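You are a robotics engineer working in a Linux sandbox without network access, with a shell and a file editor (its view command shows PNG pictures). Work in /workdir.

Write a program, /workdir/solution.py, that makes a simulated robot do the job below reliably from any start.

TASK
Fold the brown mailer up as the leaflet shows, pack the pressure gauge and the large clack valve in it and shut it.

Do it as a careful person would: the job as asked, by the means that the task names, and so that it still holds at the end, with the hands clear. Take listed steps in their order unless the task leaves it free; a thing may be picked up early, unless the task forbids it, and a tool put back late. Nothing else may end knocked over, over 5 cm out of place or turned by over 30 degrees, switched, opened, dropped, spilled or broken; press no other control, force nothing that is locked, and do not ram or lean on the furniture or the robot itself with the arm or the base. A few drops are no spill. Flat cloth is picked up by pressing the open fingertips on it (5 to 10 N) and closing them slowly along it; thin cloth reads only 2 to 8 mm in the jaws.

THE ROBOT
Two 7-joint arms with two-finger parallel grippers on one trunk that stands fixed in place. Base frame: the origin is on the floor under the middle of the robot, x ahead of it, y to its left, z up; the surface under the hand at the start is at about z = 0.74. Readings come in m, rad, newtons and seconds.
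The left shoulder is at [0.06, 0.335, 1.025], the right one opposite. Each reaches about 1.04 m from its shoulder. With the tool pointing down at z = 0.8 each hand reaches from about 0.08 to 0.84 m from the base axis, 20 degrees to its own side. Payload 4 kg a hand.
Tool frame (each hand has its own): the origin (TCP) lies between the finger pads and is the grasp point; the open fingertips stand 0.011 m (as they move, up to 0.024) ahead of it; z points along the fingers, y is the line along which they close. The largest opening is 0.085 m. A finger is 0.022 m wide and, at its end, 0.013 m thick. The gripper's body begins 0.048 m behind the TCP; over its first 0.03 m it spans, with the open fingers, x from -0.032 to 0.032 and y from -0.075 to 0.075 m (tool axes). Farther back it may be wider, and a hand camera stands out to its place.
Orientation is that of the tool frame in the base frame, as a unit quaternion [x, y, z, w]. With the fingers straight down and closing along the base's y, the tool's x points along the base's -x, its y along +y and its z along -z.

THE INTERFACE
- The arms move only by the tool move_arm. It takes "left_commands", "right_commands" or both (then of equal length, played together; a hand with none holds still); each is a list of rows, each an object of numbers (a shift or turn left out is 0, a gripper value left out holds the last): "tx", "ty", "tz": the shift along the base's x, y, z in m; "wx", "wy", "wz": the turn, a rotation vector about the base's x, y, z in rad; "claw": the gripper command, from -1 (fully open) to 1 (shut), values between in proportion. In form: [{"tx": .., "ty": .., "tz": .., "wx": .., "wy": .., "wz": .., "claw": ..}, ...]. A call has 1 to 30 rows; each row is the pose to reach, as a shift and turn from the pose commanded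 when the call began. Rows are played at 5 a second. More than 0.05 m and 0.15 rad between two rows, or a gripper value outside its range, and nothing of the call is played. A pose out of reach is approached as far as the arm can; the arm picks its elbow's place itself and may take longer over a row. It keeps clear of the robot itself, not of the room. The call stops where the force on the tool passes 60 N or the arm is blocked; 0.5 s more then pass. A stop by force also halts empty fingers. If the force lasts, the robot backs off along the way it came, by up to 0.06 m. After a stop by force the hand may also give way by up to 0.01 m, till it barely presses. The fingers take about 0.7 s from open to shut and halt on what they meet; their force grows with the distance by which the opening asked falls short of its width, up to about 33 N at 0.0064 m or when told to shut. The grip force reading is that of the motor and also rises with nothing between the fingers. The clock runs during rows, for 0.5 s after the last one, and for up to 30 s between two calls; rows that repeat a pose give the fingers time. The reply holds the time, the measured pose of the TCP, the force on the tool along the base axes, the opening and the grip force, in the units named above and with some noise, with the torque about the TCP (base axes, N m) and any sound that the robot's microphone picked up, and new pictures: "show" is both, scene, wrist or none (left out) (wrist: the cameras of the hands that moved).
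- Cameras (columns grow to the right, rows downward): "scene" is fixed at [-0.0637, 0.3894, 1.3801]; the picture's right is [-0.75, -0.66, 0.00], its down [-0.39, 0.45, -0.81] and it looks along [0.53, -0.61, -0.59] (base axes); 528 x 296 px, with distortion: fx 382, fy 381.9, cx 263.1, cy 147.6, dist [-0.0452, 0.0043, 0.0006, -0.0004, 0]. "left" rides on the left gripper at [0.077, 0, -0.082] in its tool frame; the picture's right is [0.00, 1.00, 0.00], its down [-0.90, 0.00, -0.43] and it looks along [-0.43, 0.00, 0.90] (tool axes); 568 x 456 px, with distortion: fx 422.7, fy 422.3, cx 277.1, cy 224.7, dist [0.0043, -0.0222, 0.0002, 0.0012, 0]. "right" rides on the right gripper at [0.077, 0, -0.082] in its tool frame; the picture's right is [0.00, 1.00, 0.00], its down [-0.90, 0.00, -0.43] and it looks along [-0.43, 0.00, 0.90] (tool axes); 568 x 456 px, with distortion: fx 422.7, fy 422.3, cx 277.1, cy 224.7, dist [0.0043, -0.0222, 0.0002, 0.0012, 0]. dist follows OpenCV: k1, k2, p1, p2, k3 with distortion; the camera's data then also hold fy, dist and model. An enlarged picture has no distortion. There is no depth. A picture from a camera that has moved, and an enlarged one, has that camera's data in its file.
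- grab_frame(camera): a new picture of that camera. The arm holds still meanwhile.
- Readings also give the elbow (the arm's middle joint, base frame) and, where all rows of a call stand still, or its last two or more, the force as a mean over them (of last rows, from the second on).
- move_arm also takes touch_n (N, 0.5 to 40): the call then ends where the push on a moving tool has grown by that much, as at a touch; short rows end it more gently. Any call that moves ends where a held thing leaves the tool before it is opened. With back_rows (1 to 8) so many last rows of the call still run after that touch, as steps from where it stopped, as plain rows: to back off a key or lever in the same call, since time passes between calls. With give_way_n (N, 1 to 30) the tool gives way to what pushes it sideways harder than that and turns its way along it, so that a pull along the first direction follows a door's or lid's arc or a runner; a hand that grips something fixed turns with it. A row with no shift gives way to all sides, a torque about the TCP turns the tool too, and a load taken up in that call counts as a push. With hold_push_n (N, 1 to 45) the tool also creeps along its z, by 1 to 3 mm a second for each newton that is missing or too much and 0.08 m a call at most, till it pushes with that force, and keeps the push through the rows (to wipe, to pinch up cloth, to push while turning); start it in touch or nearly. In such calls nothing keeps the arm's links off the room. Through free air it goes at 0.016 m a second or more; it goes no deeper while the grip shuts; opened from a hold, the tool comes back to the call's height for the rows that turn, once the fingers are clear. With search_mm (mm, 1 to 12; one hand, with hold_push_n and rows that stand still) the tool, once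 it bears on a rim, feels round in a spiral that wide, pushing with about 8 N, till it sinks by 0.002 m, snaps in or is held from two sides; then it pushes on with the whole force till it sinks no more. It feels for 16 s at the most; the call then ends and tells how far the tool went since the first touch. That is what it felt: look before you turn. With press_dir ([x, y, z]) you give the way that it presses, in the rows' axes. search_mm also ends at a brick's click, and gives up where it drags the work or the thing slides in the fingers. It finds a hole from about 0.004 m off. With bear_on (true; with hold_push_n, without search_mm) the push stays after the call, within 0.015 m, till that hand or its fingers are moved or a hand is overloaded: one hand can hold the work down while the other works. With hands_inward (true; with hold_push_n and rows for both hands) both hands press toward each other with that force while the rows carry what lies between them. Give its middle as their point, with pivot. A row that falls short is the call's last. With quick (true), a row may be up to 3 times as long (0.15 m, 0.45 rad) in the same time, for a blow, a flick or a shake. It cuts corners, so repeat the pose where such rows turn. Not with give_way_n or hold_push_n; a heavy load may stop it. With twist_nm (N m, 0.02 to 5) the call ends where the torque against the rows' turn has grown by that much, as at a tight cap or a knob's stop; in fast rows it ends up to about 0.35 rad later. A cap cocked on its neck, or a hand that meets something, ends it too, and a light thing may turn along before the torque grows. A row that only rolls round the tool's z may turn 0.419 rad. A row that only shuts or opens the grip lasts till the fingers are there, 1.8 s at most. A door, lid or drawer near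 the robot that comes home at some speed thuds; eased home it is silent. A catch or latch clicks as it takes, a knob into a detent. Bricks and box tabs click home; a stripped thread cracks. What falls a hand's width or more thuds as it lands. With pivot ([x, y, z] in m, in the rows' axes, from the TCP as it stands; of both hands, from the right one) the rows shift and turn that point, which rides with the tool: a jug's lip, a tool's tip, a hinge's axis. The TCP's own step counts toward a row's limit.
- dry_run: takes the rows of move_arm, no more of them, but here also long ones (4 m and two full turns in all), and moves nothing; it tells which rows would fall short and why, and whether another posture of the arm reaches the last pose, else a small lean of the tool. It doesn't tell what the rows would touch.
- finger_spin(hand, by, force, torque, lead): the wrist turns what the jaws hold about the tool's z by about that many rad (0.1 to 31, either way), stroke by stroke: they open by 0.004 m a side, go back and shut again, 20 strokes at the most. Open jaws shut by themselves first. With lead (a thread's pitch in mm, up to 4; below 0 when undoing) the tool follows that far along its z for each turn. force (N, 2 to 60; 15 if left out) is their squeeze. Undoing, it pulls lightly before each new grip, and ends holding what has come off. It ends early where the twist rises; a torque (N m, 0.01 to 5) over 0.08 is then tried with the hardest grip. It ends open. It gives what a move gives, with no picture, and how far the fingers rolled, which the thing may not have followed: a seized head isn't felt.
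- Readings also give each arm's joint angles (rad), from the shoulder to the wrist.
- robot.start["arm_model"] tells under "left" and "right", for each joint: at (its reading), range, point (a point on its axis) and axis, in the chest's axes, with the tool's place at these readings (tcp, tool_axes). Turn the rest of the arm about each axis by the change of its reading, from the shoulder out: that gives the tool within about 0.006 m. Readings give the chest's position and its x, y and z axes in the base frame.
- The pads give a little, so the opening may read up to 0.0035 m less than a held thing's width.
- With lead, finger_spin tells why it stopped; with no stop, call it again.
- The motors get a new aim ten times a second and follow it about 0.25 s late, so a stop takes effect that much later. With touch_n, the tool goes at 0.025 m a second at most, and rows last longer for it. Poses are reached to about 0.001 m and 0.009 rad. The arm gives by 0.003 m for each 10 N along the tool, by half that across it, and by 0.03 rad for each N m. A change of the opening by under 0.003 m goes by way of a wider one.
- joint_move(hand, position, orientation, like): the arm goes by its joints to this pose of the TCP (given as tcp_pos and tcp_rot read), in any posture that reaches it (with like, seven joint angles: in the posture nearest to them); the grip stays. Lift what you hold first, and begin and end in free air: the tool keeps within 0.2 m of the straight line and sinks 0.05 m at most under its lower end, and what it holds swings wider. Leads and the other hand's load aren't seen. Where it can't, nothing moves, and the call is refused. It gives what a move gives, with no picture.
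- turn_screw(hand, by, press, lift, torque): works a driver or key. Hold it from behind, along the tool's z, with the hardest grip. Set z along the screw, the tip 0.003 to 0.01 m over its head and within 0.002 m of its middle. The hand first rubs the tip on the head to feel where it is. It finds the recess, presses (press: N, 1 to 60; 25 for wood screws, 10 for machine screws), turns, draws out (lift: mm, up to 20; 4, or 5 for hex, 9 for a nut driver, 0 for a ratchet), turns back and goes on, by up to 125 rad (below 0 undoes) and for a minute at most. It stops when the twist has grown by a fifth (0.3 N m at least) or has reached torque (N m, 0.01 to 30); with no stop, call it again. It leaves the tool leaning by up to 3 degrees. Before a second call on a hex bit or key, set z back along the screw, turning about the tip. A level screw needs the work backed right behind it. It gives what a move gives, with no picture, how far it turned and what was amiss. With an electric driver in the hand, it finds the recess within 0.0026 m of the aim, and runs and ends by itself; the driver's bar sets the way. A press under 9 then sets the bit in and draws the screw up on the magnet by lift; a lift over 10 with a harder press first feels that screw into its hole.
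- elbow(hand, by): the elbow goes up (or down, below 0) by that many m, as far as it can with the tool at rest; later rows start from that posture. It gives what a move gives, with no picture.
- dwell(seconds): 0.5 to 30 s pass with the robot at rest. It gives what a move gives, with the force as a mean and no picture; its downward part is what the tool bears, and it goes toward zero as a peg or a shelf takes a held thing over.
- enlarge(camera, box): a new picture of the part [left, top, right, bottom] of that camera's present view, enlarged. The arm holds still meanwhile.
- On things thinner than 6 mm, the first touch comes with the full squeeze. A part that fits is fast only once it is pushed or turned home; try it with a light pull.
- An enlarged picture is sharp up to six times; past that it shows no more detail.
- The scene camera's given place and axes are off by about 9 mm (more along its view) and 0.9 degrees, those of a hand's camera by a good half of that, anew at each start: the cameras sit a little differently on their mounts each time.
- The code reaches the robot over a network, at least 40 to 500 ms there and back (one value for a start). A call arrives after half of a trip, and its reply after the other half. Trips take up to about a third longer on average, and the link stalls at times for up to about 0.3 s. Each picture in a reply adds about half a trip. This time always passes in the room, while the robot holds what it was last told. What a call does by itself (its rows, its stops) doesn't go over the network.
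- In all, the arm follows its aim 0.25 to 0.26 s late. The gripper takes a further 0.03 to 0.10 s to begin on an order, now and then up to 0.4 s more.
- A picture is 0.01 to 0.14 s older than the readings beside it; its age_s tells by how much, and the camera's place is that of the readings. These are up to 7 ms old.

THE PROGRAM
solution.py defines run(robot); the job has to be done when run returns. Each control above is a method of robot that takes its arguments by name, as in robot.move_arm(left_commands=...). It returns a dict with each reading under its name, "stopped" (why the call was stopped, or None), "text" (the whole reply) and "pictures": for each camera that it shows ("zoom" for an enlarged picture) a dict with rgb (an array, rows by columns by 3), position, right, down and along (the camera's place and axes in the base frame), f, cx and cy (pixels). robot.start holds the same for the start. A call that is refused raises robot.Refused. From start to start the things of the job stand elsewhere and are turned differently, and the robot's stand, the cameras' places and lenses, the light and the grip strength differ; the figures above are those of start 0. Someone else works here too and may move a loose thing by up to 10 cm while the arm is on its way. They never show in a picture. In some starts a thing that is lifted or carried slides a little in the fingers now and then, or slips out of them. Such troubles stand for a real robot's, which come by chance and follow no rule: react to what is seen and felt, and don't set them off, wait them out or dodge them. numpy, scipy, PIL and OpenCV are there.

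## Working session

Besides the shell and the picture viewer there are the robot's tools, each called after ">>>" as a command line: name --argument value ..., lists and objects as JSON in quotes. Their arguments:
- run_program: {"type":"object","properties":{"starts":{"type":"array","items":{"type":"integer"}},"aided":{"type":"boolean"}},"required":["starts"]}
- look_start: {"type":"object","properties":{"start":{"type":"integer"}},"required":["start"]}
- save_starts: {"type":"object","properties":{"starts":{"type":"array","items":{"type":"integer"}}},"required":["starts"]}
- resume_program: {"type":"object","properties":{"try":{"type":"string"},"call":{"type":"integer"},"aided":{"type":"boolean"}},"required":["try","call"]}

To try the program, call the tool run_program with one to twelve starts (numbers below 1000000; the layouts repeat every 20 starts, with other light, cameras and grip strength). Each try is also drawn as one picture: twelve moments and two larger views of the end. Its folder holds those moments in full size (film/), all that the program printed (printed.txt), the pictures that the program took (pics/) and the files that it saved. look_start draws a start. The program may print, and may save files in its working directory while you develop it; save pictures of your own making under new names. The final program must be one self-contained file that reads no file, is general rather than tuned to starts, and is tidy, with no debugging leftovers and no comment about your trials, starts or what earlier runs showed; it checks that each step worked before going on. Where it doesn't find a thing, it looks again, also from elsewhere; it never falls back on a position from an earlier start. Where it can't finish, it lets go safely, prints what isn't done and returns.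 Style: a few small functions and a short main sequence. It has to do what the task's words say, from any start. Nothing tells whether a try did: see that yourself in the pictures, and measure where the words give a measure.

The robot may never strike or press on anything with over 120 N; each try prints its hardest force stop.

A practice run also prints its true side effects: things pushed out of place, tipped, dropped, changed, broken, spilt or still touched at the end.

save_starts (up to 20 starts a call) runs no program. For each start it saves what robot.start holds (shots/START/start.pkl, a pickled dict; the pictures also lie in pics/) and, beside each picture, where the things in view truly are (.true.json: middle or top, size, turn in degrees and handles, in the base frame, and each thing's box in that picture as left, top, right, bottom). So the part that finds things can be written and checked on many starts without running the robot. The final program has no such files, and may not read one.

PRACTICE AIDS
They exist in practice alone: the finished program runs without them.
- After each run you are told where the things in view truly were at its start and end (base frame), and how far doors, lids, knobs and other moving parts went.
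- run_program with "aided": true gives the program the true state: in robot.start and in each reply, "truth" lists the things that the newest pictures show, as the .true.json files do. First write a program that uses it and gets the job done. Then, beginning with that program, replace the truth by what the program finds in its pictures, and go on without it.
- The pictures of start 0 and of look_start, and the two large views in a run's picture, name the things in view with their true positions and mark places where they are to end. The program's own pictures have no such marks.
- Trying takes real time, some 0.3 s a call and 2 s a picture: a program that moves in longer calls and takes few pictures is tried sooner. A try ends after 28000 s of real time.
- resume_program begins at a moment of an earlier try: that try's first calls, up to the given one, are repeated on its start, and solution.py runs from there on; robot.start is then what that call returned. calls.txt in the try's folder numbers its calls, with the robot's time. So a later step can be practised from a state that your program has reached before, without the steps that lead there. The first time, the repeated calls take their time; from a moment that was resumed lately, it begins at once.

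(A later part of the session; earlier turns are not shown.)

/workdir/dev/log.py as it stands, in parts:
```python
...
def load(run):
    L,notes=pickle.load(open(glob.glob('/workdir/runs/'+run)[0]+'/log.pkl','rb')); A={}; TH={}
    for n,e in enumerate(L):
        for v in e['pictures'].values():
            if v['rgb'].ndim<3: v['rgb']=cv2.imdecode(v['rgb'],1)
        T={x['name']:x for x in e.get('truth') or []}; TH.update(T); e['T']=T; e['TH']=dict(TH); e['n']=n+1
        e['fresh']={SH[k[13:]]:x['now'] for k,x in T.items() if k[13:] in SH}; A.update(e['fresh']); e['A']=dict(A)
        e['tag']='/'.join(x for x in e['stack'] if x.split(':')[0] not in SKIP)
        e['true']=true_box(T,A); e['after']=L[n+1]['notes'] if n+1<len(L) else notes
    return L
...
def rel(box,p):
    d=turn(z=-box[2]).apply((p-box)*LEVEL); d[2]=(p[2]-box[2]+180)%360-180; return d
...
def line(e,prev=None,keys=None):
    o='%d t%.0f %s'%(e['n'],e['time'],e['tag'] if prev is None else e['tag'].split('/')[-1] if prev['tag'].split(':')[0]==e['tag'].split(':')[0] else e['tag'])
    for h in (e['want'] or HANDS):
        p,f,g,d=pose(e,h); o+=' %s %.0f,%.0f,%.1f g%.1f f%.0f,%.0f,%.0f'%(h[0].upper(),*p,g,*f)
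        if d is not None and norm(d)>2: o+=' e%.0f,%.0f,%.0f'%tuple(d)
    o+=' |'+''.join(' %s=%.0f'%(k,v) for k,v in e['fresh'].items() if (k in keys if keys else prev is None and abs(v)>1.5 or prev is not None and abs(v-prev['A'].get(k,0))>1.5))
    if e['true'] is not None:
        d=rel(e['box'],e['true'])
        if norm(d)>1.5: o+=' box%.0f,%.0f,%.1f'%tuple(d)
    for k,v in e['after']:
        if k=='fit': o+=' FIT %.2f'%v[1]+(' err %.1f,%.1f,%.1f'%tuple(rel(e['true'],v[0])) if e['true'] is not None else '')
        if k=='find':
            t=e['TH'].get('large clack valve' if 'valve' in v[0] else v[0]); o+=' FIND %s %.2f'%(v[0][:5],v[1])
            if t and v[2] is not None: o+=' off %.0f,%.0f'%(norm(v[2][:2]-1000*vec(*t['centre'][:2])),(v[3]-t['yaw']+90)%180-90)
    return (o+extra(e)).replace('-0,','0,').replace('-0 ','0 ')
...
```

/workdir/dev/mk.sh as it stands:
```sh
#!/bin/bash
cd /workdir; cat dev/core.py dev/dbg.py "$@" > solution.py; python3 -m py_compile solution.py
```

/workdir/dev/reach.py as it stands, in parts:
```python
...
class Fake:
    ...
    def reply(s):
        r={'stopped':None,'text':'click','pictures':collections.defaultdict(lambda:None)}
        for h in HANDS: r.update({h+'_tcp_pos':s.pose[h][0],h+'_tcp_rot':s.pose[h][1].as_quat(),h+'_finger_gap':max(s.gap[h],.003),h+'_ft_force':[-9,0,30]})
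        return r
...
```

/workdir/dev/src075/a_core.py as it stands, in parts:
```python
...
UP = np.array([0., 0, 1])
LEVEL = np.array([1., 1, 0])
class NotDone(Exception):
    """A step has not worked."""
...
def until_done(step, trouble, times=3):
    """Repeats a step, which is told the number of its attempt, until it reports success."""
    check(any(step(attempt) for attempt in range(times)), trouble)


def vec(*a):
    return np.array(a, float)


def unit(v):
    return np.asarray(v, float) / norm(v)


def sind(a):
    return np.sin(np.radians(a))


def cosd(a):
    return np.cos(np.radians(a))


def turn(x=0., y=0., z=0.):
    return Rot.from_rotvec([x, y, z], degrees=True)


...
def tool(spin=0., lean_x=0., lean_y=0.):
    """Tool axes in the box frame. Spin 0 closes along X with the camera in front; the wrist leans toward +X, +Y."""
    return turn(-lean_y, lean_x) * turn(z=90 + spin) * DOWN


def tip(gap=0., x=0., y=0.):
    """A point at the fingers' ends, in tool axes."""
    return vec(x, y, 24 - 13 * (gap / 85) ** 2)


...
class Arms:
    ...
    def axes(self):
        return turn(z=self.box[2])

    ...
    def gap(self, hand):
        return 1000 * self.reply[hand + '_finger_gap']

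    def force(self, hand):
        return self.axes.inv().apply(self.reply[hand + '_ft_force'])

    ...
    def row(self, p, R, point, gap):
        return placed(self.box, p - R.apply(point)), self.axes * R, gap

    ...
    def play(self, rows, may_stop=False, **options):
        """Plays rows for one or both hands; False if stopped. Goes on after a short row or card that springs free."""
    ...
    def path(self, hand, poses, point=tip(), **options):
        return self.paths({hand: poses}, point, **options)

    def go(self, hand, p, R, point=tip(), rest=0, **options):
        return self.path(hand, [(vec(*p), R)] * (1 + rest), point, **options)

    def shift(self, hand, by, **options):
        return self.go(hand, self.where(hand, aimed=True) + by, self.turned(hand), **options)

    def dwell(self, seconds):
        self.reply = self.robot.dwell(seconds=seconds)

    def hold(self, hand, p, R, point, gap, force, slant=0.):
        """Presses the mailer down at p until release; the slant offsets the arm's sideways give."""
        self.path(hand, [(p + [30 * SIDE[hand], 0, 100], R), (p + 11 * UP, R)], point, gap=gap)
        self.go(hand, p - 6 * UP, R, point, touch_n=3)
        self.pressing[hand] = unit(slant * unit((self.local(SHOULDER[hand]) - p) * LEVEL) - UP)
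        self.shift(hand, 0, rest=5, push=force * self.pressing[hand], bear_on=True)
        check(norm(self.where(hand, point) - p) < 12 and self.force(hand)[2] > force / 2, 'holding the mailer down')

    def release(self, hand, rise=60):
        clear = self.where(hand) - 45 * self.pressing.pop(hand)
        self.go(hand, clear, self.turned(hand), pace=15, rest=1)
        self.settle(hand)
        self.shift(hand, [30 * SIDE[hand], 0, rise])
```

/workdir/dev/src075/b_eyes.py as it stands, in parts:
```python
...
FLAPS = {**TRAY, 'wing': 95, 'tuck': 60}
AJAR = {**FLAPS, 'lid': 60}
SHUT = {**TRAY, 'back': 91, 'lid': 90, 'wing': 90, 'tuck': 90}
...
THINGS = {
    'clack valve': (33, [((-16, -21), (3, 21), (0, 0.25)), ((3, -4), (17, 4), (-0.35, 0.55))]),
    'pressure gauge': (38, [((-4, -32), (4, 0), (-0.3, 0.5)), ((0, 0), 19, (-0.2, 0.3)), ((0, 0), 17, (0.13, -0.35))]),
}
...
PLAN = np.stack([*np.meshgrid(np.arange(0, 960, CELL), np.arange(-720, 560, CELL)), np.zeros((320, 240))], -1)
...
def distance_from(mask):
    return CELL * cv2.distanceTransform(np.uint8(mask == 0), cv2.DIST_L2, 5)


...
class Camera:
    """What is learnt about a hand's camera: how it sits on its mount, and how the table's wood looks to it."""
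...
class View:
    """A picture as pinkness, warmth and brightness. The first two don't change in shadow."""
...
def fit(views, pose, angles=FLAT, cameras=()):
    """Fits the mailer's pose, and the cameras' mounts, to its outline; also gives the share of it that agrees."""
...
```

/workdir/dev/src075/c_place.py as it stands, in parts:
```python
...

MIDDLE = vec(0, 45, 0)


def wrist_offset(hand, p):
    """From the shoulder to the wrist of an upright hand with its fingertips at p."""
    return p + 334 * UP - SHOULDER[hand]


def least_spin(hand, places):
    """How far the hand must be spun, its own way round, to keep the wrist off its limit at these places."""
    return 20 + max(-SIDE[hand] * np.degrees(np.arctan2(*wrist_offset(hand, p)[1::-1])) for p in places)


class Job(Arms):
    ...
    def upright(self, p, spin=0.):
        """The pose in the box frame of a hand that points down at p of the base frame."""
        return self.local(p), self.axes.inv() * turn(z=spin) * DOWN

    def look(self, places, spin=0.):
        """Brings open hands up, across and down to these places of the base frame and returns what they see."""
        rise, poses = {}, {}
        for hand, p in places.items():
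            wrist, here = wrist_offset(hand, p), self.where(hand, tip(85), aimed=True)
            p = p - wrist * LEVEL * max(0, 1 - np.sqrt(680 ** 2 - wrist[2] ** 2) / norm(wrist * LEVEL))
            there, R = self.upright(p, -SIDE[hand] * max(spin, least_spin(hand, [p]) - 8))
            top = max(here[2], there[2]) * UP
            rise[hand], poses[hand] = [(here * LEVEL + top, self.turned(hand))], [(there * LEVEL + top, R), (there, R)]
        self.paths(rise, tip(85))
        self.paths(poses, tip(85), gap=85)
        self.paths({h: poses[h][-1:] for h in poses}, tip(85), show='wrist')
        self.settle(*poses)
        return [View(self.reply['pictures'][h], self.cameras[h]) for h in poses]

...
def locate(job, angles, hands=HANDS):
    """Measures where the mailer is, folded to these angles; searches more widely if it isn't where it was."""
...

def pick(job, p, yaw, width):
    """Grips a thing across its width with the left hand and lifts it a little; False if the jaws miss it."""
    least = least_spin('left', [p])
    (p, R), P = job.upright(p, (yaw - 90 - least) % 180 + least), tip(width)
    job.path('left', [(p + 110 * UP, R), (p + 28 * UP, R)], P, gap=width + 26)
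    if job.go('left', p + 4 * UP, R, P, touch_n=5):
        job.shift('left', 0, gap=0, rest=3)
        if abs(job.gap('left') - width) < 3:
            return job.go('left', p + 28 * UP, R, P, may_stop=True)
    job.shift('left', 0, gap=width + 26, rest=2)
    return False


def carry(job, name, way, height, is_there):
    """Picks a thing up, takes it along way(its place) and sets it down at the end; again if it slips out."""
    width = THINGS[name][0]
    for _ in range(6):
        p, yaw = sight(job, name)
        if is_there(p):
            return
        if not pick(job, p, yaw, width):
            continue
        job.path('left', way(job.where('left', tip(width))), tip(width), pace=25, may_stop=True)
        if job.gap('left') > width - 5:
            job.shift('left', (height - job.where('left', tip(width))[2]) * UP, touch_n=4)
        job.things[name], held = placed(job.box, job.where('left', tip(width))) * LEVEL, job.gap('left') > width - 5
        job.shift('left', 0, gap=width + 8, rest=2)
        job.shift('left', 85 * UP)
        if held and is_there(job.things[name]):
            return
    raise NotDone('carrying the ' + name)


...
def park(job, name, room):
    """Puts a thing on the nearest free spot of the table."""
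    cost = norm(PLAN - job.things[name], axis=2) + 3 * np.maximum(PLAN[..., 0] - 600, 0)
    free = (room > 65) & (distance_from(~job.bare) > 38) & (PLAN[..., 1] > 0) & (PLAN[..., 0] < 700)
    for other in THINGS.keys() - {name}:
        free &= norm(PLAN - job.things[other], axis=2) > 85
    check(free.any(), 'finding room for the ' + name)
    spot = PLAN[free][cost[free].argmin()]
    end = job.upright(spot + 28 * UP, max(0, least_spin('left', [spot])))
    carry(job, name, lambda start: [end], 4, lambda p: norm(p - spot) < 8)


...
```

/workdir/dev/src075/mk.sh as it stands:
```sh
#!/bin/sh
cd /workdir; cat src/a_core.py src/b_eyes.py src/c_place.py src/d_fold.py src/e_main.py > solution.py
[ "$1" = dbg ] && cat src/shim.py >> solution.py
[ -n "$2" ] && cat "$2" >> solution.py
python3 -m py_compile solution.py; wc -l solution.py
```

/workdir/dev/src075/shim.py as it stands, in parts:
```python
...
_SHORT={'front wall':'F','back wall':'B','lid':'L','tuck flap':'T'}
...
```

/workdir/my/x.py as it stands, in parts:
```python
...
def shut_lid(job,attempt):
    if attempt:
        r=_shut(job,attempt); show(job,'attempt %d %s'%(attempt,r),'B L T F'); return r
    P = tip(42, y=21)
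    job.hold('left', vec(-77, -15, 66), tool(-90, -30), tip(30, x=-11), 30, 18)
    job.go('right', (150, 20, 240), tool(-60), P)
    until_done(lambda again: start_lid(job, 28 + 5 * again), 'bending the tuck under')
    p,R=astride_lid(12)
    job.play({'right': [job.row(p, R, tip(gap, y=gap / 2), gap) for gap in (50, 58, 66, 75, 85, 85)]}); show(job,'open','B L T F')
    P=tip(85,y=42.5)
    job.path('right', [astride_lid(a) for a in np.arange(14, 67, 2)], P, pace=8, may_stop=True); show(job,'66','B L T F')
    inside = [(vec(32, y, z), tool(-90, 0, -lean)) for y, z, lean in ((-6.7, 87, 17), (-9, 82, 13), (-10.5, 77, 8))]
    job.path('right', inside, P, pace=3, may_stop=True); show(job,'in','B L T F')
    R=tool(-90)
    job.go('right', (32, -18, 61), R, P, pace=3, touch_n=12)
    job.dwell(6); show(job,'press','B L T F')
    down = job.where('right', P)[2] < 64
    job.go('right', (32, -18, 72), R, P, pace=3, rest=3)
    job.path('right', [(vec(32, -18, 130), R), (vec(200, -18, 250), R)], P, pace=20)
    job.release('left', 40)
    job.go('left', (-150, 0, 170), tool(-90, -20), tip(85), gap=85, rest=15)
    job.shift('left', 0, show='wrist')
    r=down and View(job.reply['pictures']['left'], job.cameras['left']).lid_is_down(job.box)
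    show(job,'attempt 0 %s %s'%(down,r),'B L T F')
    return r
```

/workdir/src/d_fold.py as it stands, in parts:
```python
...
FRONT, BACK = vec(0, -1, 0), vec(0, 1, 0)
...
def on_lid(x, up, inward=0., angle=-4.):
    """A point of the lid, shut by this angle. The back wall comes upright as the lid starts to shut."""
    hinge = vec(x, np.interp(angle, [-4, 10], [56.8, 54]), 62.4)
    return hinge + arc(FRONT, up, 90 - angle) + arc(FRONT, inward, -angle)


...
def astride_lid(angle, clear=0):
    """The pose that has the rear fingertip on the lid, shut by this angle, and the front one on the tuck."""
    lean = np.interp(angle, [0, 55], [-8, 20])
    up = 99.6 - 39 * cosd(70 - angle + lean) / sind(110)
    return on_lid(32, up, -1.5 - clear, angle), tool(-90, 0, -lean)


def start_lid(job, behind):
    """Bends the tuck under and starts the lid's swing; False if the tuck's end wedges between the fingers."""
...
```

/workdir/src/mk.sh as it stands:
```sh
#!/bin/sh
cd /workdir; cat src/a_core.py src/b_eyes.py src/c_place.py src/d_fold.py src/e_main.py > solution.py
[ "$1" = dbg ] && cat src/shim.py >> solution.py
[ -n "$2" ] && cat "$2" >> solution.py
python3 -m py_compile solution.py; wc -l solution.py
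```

```bash
cd /workdir; cat > my/i5.py <<'EOF'
import sys; sys.path.insert(0,'/workdir/dev')
from log import *
L=load(sys.argv[1]); last={}
for e in L:
    for k in ('pressure gauge','large clack valve'):
        t=e['T'].get(k)
        if t:
            p=1000*vec(*t['centre'])
            if k not in last or norm(p-last[k])>6:
                print(e['n'],e['tag'][:60],k[:8],p.round(),round(t['yaw'])); last[k]=p
EOF
python3 my/i5.py 080_start109; python3 dev/log.py 080_start109 '238-256' 'X' | cut -c1-200; ls runs/075_start106 runs/075_start106/film | head -40
```

```text
1 unwind:126 pressure [433. 112. 748.] -154
1 unwind:126 large cl [519.  14. 749.] 178
32 crease_back:745/set_out:676/park:607/carry:577/pick:565 large cl [518.  18. 773.] 176
33 crease_back:745/set_out:676/park:607/carry:579 large cl [599. 143. 772.] -178
34 crease_back:745/set_out:676/park:607/carry:581 large cl [599. 143. 750.] -178
49 crease_back:745/set_out:676/park:607/carry:577/pick:565 pressure [436. 114. 773.] -155
50 crease_back:745/set_out:676/park:607/carry:579 pressure [678.  94. 772.] 79
51 crease_back:745/set_out:676/park:607/carry:581 pressure [678.  94. 749.] 79
252 pack:964/carry:577/pick:561 pressure [714.  54. 748.] 80
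253 pack:964/carry:577/pick:562 pressure [744.  21. 748.] 83
238 t638 latch_side:942/jaws:884 R 79,-8,8.6 g9.2 f-1,1,3 | box-1,2,0.2
239 t639 jaws:884 R 82,-9,8.6 g9.2 f-2,-1,2 | box2,2,0.1
240 t640 jaws:884 R 79,-8,7.7 g22.1 f0,0,0 | box3,2,-0.1
241 t642 jaws:884 R 79,-8,79.2 g22.1 f1,0,-1 | box3,2,-0.1
242 t643 latch_side:946 R 79,-8,75.2 g0.0 f0,0,0 | box3,2,-0.1
243 t644 latch_side:947 R 79,-9,63.5 g0.0 f0,-1,11 e-1,-1,4 | box3,2,-0.1 TEXT heard: click
244 t646 latch_side:948 R 189,-9,129.0 g0.0 f0,0,1 | box3,2,0.0
245 t647 pack:963/locate:528/look:482 L -189,-8,207.7 g0.0 f0,0,0 R 189,-9,206.6 g0.0 f-1,0,1 | box3,2,0.0
246 t648 look:483 L -167,-46,219.9 g85.1 f0,0,0 R 173,-34,220.0 g85.0 f0,-1,0 | box3,2,0.0
247 t649 look:484 L -167,-46,219.8 g85.1 f0,0,0 R 173,-34,219.9 g85.0 f-1,0,1 | box3,2,0.0 FIT 0.96 err -0.3,0.5,-0.4 FIT 0.96 err -0.2,0.5,-0.4 FIT 0.95 err -0.2,0.5,-0.3
248 t652 look:482 L -169,-49,219.8 g85.1 f0,1,0 |
249 t655 look:483 L -229,215,109.8 g85.1 f0,1,0 |
250 t656 look:484 L -229,215,110.3 g85.1 f1,0,0 | FIND press 0.83 off 6,1
251 t663 pick:561 L -232,236,86.6 g64.3 f0,0,0 |
252 t664 pick:561 L -233,235,31.4 g64.3 f0,0,0 e-1,-1,-1 |
253 t666 pick:562 L -232,236,7.9 g64.3 f0,0,-1 |
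254 t668 pick:563 L -232,236,0.8 g0.0 f0,0,0 |
255 t670 pick:566 L -232,236,8.1 g63.6 f0,0,0 |
runs/075_start106:
calls.txt
film
film.png
pics
printed.txt
solution.py

runs/075_start106/film:
00_0s.png
01_26s.png
02_67s.png
03_95s.png
04_128s.png
05_160s.png
06_210s.png
07_271s.png
08_346s.png
09_428s.png
10_564s.png
11_681s.png
```

```bash
cd /workdir; cat > my/i6.py <<'EOF'
import sys; sys.path.insert(0,'/workdir/dev')
from log import *
for g in sys.argv[1:]:
  for r in sorted(glob.glob('/workdir/runs/'+g)):
    if not glob.glob(r+"/log.pkl"): continue
    L=load(r.split('/')[-1]); ks=[e['n'] for e in L if 'start_lid' in e['tag']]
    if not ks: continue
    es=[e for e in L[ks[0]-3:] if e['true'] is not None]
    b=es[0]['true']
    print(r[-12:],' '.join('%.1f,%.1f'%tuple(rel(b,e['true'])[1:]) for e in es[2:12]).replace('-0.0','0').replace('0.0','0'))
EOF
python3 my/i6.py '073_*' '074_*' '080_*'
```

```text
/073_start78 0,0 0,0 0.7,0.7 1.1,0.9 1.1,0.9 1.1,0.9 1.1,0.9 1.1,0.9 1.0,0.8 1.0,0.8
/073_start79 0,0 0,0 0.6,-0.1 0.6,-0.1 0.5,-0.2 0.5,-0.2 0.5,-0.2 0.5,-0.2 0.2,-0.8 0.2,-0.7
/073_start80 0,0 0,0 0,0 0,0 0,0 0,0 0.2,-0.3 0.6,-0.2 0.7,-0.1 0.7,-0.1
/073_start81 0,0 0,0 -0.1,0 -0.1,0 -0.1,0 -0.1,0 -0.1,0 0.2,-0.3 0.2,-0.3 1.0,-0.8
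/073_start82 0,0 0.1,-0.3 0.5,-0.3 0.5,-0.3 0.5,-0.3 0.5,-0.3 0.1,-0.4 0.5,-0.3 0.5,-0.3 0.4,-0.3
/073_start83 0,-0.1 0,-0.1 -0.1,-0.2 -0.1,-0.2 -0.1,-0.2 -0.1,-0.2 -0.1,-0.2 0.1,-0.4 0.1,-0.4 0.1,-0.3
/073_start84 0.2,-0.2 0.2,-0.2 0.7,0 0.7,0 0,-0.7 0,-0.8 0,-0.8 0,-0.8 0.1,-0.7 0.1,-0.7
/073_start85 0,0 0,0 0.3,0 0.3,0 0.3,0 0.3,0 -0.1,-0.1 0.6,-0.1 0.6,-0.1 0.5,-0.1
/073_start86 0,0 0,0.1 0.4,0.1 0.4,0.1 0.4,0.1 0.4,0.1 0.4,0.1 0.4,0.1 0.4,0.2 0.7,-0.1
/073_start88 0,0 0,0 0,-0.1 0,-0.1 0,-0.1 0,-0.1 -0.3,-0.7 -0.2,-0.5 -0.2,-0.5 -0.2,-0.5
/073_start89 0,0 0,0 -0.2,-0.2 -0.2,-0.2 -0.2,-0.2 -0.1,0 -0.1,0 0.1,-0.2 0.1,-0.2 0.2,-0.2
/073_start92 0,0 0,0 0.4,0.2 0.4,0.2 0.4,0.2 0.4,0.2 0.4,0.2 0.1,-0.4 0.3,-0.6 0.2,-0.6
/074_start78 -0.1,-0.1 -0.1,-0.1 0,0 0,0 0,0 0.3,0.1 0.3,0.1 0.3,0.1 0.3,0.1 0.3,0.1
/074_start87 0.3,0.1 0.3,0.1 0.5,0.1 0.5,0.1 0.6,0.3 0.6,0.1 0.6,0.1 0.6,0.1 0.6,0.1 0.6,0.1
/074_start90 0,0 0,0 0,-0.7 0,-0.7 0,-0.7 0,-0.7 0.3,-0.6 0.3,-0.6 0.3,-0.6 0.3,-0.6
/074_start91 0,0 0,0 0,0 0,0 0,0 0,0 0,0 0,0 0,0 0,0
/074_start93 0.3,0.1 0.3,0.1 0.1,-0.4 0.1,-0.4 0.1,-0.4 0.3,-0.6 0.3,-0.6 0.3,-0.6 0.3,-0.6 0.3,-0.6
/074_start94 0,0 0,0 0.2,-0.2 0.2,-0.2 0.2,-0.2 0.2,-0.2 0.2,-0.2 0.2,-0.2 0.2,0 0.3,0
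080_start100 0.3,0.1 0.3,0.1 0.3,0.1 0.3,0.1 0.3,0.1 -0.1,-0.1 0.2,-0.3 -0.1,-0.9 -0.1,-0.9 0,-0.8
080_start101 0,0 0.2,-0.2 0.2,-0.2 0.2,-0.2 0.2,-0.2 0.2,-0.2 0.2,-0.2 -0.5,-0.9 -0.5,-1.0 -0.3,-0.9
080_start103 0,0 -0.1,-0.1 -0.1,-0.1 0,-0.1 -0.8,-0.9 -1.2,-1.0 -1.2,-1.0 -1.2,-1.0 -1.2,-1.0 -1.1,-1.1
080_start106 0.5,-0.1 0.5,-0.1 0.5,-0.1 0.5,-0.1 0.5,-0.1 0.5,-0.1 0.4,-0.2 0.4,-0.2 0.4,-0.2 0.4,-0.3
080_start107 0.1,0.1 0.3,0.2 0.3,0.2 0.4,0.2 0.2,-0.1 0.2,-0.1 0.2,-0.2 0.2,-0.2 0.2,-0.2 0.2,-0.2
/080_start86 0.2,-0.2 0.2,-0.2 0.2,-0.2 0.1,-0.2 0.1,-0.2 -0.1,-0.7 -0.1,-0.7 -0.1,-0.7 -0.1,-0.7 0,-0.7
```

```bash
cd /workdir; ls runs/075_start106/pics | tail -8; tail -22 runs/075_start106/calls.txt | cut -c1-200; python3 dev/log.py 080_start86 '290-330' 'L T' | grep -E 'catch|hold:207|shut_lid:1080' | cut -c1-140;  python3 dev/log.py 080_start101 'catch|hold:207|shut_lid:1080' 'L T' | tail -5 | cut -c1-140; python3 dev/log.py 080_start103 'catch|hold:207|shut_lid:1080' 'L T' | tail -5 | cut -c1-140
```

```text
273_right.json
273_right.png
301_left.json
301_left.png
301_right.json
301_right.png
322_left.json
322_left.png
259 632.2 s move_arm
260 633.4 s move_arm
261 635.2 s move_arm
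262 637.7 s move_arm
263 639.7 s move_arm
264 642.0 s move_arm
265 644.8 s move_arm
266 650.8 s move_arm
267 652.6 s move_arm
268 654.4 s move_arm
269 656.1 s move_arm
270 662.7 s dwell
271 664.6 s move_arm
272 668.0 s move_arm
273 669.4 s move_arm
274 670.4 s move_arm
275 674.3 s move_arm
276 675.1 s move_arm
277 676.5 s move_arm
278 677.5 s move_arm
279 678.8 s move_arm
280 680.6 s move_arm
291 t809 catch_tuck:1064 R 32,-6,174.6 g62.2 f0,0,0 | T=48 L=52
292 t813 catch_tuck:1065 R 33,-5,101.5 g62.8 f1,-2,1 | T=93 L=66 box2,5,1.5
293 t815 catch_tuck:1066 R 33,-14,98.3 g42.4 f0,-2,0 | T=93 L=66 box2,5,1.5
294 t818 shut_lid:1080 R 32,-20,90.4 g45.5 f1,-4,20 e0,1,8 | T=88 L=68 box2,5,1.5
313 t875 hold:207 L -85,-13,62.8 g30.7 f-4,-1,18 | L=53 T=37
315 t880 catch_tuck:1064 R 33,-8,176.3 g61.9 f-1,-1,0 | T=37 L=53
316 t885 catch_tuck:1065 R 34,-7,101.9 g62.7 f2,-4,1 e2,-2,1 | T=81 L=70 box1,5,1.6
317 t887 catch_tuck:1066 R 33,-15,97.7 g41.9 f2,-2,0 | T=79 L=72 box1,7,2.8
318 t889 shut_lid:1080 R 32,-23,83.4 g42.4 f2,-3,4 e0,-1,2 | T=62 L=82 box1,7,2.8
280 t712 hold:207 L -86,-14,62.2 g30.5 f-3,-4,19 | L=52 T=47
282 t717 catch_tuck:1064 R 33,-9,176.9 g62.1 f1,0,0 e1,-2,2 | T=47 L=52
283 t722 catch_tuck:1065 R 32,-7,99.5 g62.7 f1,-2,1 e0,-2,-1 | T=96 L=66 box1,2,0.6
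284 t723 catch_tuck:1066 R 32,-15,97.9 g42.4 f1,-3,2 | T=98 L=65 box1,2,0.6
285 t725 shut_lid:1080 R 31,-21,81.4 g42.4 f0,-1,0 | T=92 L=75 box1,2,0.6
293 t740 hold:207 L -86,-14,62.4 g30.6 f-3,-3,19 | L=52 T=47
295 t745 catch_tuck:1064 R 32,-8,174.4 g62.2 f1,1,0 | T=47 L=52
296 t749 catch_tuck:1065 R 32,-6,100.9 g62.7 f2,-3,1 | T=97 L=65 box1,3,1.1
297 t751 catch_tuck:1066 R 32,-15,97.6 g42.0 f-1,-3,1 | T=98 L=65 box1,3,1.1
298 t753 shut_lid:1080 R 32,-21,82.9 g42.5 f1,-1,2 | T=93 L=73 box1,3,1.1
```

View /workdir/runs/075_start106/film.png

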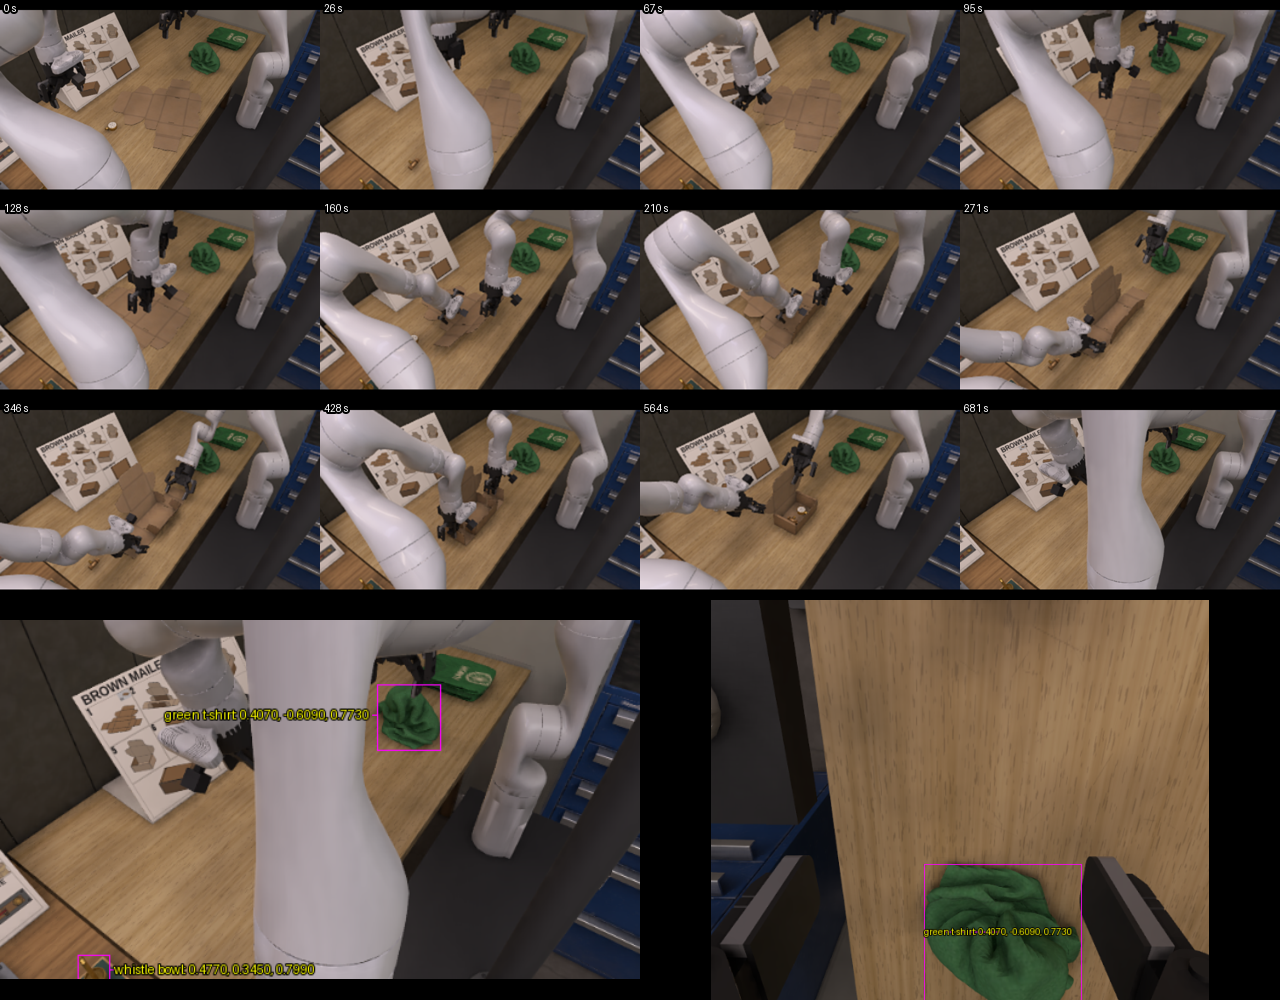

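```bash
cd /workdir; cat > my/i7.py <<'EOF'
import json,sys,glob
from PIL import Image
exec(open('/workdir/src/a_core.py').read()); exec(open('/workdir/src/b_eyes.py').read())
def view(p):
    j=json.load(open(p+'.json')); j['rgb']=np.array(Image.open(p+'.png').convert('RGB'))
    if 'f' not in j: j['f']=j['fx']
    return View(j,Camera())
for r in sys.argv[1:]:
    ps=sorted(p[:-4] for p in glob.glob('/workdir/runs/%s/pics/*_left.png'%r))
    o=[]
    for p,A in ((ps[-2],FLAPS),(ps[-1],AJAR if r.endswith('106') else SHUT)):
        v=[view(p)]
        o.append(max((fit(v,vec(x,y,-90),A) for x in (385,400,415,430) for y in (-135,-120)),key=lambda f:f[1]))
    print(r,*['%s %.2f'%(p.round(1),s) for p,s in o],(o[1][0]-o[0][0]).round(1))
EOF
python3 my/i7.py 075_start106 075_start100 075_start101 075_start103 075_start107
```

```text
075_start106 [ 386.9 -127.2  -89.3] 1.02 [ 390.3 -123.1  -90.2] 0.98 [ 3.4  4.2 -0.9]
075_start100 [ 389.  -129.8  -90. ] 1.00 [ 387.3 -132.8  -89.6] 0.89 [-1.7 -3.1  0.3]
075_start101 [ 431.2 -124.9  -91. ] 1.00 [ 430.  -127.6  -91.1] 0.94 [-1.1 -2.6 -0.1]
075_start103 [ 438.2 -127.8  -90.2] 0.96 [ 435.8 -131.7  -90.2] 0.97 [-2.3 -3.9 -0. ]
075_start107 [ 439.5 -131.4  -92.1] 0.98 [ 433.5 -124.9  -92.6] 1.06 [-6.   6.5 -0.4]
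```

```bash
cd /workdir; python3 - <<'EOF'
p='src/c_place.py'; s=open(p).read()
def rep(a,b):
    global s
    assert s.count(a)==1,a
    s=s.replace(a,b)
i=s.index('def pick'); j=s.index('def carry')
s=s[:i]+'''def pick(job, p, yaw, width):
    """Grips a thing across its width with the left hand and lifts it a little; False if the jaws miss it.

    Beyond its upright reach the hand leans, takes the thing however it lies and draws it nearer.
    """
    least, out = least_spin('left', [p]), job.axes.inv().apply(wrist_offset('left', p) * LEVEL)
    far = norm(out) > REACH + 10
    nearer, opening = (unit(out) * (REACH - 20) - out, 85) if far else (0 * UP, width + 26)
    p, R = job.upright(p, least + 160 if far else (yaw - 90 - least) % 180 + least)
    R, P = turn(*np.degrees(np.cross(UP, nearer) / HAND_LENGTH)) * R, tip(width)
    job.path('left', [(p + 110 * UP, R), (p + 28 * UP, R)], P, gap=opening)
    if job.go('left', p + (4 + norm(nearer) / 35) * UP, R, P, touch_n=5):
        job.shift('left', 0, gap=0, rest=3)
        if -3 < job.gap('left') - width < (20 if far else 3):
            return job.path('left', [(p + 28 * UP, R)] + far * [(p + 28 * UP + nearer, R)], P, may_stop=True)
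    job.shift('left', 0, gap=opening, rest=2)
    return False


'''+s[j:]
rep("MIDDLE = vec(0, 45, 0)\n","MIDDLE = vec(0, 45, 0)\nHAND_LENGTH, REACH = 334, 680\n")
rep("p + 334 * UP","p + HAND_LENGTH * UP")
rep("np.sqrt(680 ** 2","np.sqrt(REACH ** 2")
rep("gap=width + 8, rest=2","gap=max(width, job.gap('left')) + 8, rest=2")
rep("& (PLAN[..., 1] > 0) & (PLAN[..., 0] < 700)\n","& (PLAN[..., 1] > 0)\n    free &= norm(wrist_offset('left', PLAN), axis=2) < REACH\n")
open(p,'w').write(s)
EOF
awk 'length>120{print FILENAME":"FNR}' src/[a-e]*.py
cat > my/x.py <<'EOF'
_F=open('probe.txt','w')
def show(job,tag,keys='L T',hand='right'):
    A={_SHORT.get(x['name'][13:]):x.get('now') for x in job.reply.get('truth') or []}
    yaw=[x['yaw'] for x in job.reply.get('truth') or [] if x['name']=='brown mailer']
    print(tag,'f%.0f,%.0f'%(*job.force(hand)[1:],),'/'.join('%.0f'%A[k] for k in keys.split() if k in A),job.reply['stopped'] and 'STOP' or '',file=_F,flush=True,end='|')
_pack=pack
def pack(job,name,x):
    if 1:
        d=norm(wrist_offset('left',PLAN)*LEVEL,axis=2); want=780 if x>0 else 715
        free=(distance_from(~job.bare)>45)&(PLAN[...,1]>0)&(PLAN[...,1]<220)
        for other in THINGS.keys()-{name}: free&=norm(PLAN-job.things[other],axis=2)>85
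        spot=PLAN[free][(abs(d-want)+0.1*abs(PLAN[...,1]-60))[free].argmin()]
        out=job.axes.inv().apply(wrist_offset('left',spot)*LEVEL); n=unit(out)*660-out
        p,R=job.upright(spot+28*UP,least_spin('left',[spot])+160); R=turn(*np.degrees(np.cross(UP,n)/334))*R
        print(name,'to',spot,norm(out),file=_F)
        carry(job,name,lambda s:[(p+n,R),(p,R)],4,lambda q:norm(q-spot)<15)
        job.things[name]=job.things[name]-[40,-40,0]
    _pack(job,name,x)
def spoil(job,a0):
    P=tip(85,y=42.5)
    job.path('right', [astride_lid(a) for a in np.arange(a0, 67, 2)], P, pace=8, may_stop=True)
    inside = [(vec(32, y, z), tool(-90, 0, -lean)) for y, z, lean in ((-6.7, 87, 17), (-9, 82, 13), (-10.5, 77, 8))]
    job.path('right', inside, P, pace=3, may_stop=True)
    R=tool(-90)
    job.go('right', (32, -18, 61), R, P, pace=3, touch_n=12)
    job.dwell(6); show(job,'press')
    job.go('right', (32, -18, 72), R, P, pace=3, rest=3)
    job.path('right', [(vec(32, -18, 130), R), (vec(200, -18, 250), R)], P, pace=20); show(job,'rest')
    job.release('left', 40)
    locate(job,AJAR)
def catch(job,force,lgap,lids,a,back,g,d=36):
    job.hold('left', vec(-77, -15, 66), tool(-90, -30), tip(lgap, x=-11), lgap, force)
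    job.go('right', (150, 20, 240), tool(-60), tip(42,y=21))
    (p, R), P = astride_lid(a), tip(62, y=-31)
    way = [on_lid(32, 99.6 + d * cosd(tuck), d * sind(tuck), lid) + back * BACK for tuck, lid in zip((55,70,85,100),lids)]
    end = p - R.apply([0, g, 0])
    job.path('right', [(vec(32, way[0][1], z), R) for z in (220, 165)], P, gap=62)
    print('\n',force,lgap,lids,a,back,g,d,file=_F,end=': ')
    job.path('right', [(q, R) for q in way[:3]], P, pace=6,may_stop=True); show(job,'85')
    job.path('right', [(q, R) for q in (way[3], end)], P, pace=6,may_stop=True); show(job,'end')
    job.play({'right': [job.row(end, R, tip(gap, y=-gap / 2), gap) for gap in [*np.linspace(62,g,6)[1:],g]]},may_stop=True); show(job,'shut')
    job.path('right', [astride_lid(b) for b in np.arange(a+2, 57, 2)], tip(g,y=g/2), pace=8,may_stop=True); show(job,'56')
    p,R=astride_lid(56)
    job.play({'right': [job.row(p, R, tip(gap, y=gap / 2), gap) for gap in (42,50, 58, 66, 75, 85, 85)]},may_stop=True)
_shut=shut_lid
def shut_lid(job,attempt):
    P = tip(42, y=21)
    job.hold('left', vec(-77, -15, 66), tool(-90, -30), tip(30, x=-11), 30, 18)
    job.go('right', (150, 20, 240), tool(-60), P)
    until_done(lambda again: start_lid(job, 28 + 5 * again), 'bending the tuck under')
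    p,R=astride_lid(12)
    job.play({'right': [job.row(p, R, tip(gap, y=gap / 2), gap) for gap in (50, 58, 66, 75, 85, 85)]})
    spoil(job,14)
    V=[(28,44,(58,57,53,50),48,3,38),(28,44,(58,59,57,54),52,3,34),(28,44,(56,55,51,47),46,0,40,44),(18,30,(58,57,53,50),48,3,38)]
    k=int(job.robot.start['left_tcp_pos'][0]*1e4)%3
    for v in V[k:3]+V[:k]+V[3:]:
        catch(job,*v); spoil(job,58)
    raise NotDone('probe')
EOF
src/mk.sh dbg my/x.py
```

```text
1246 solution.py
```

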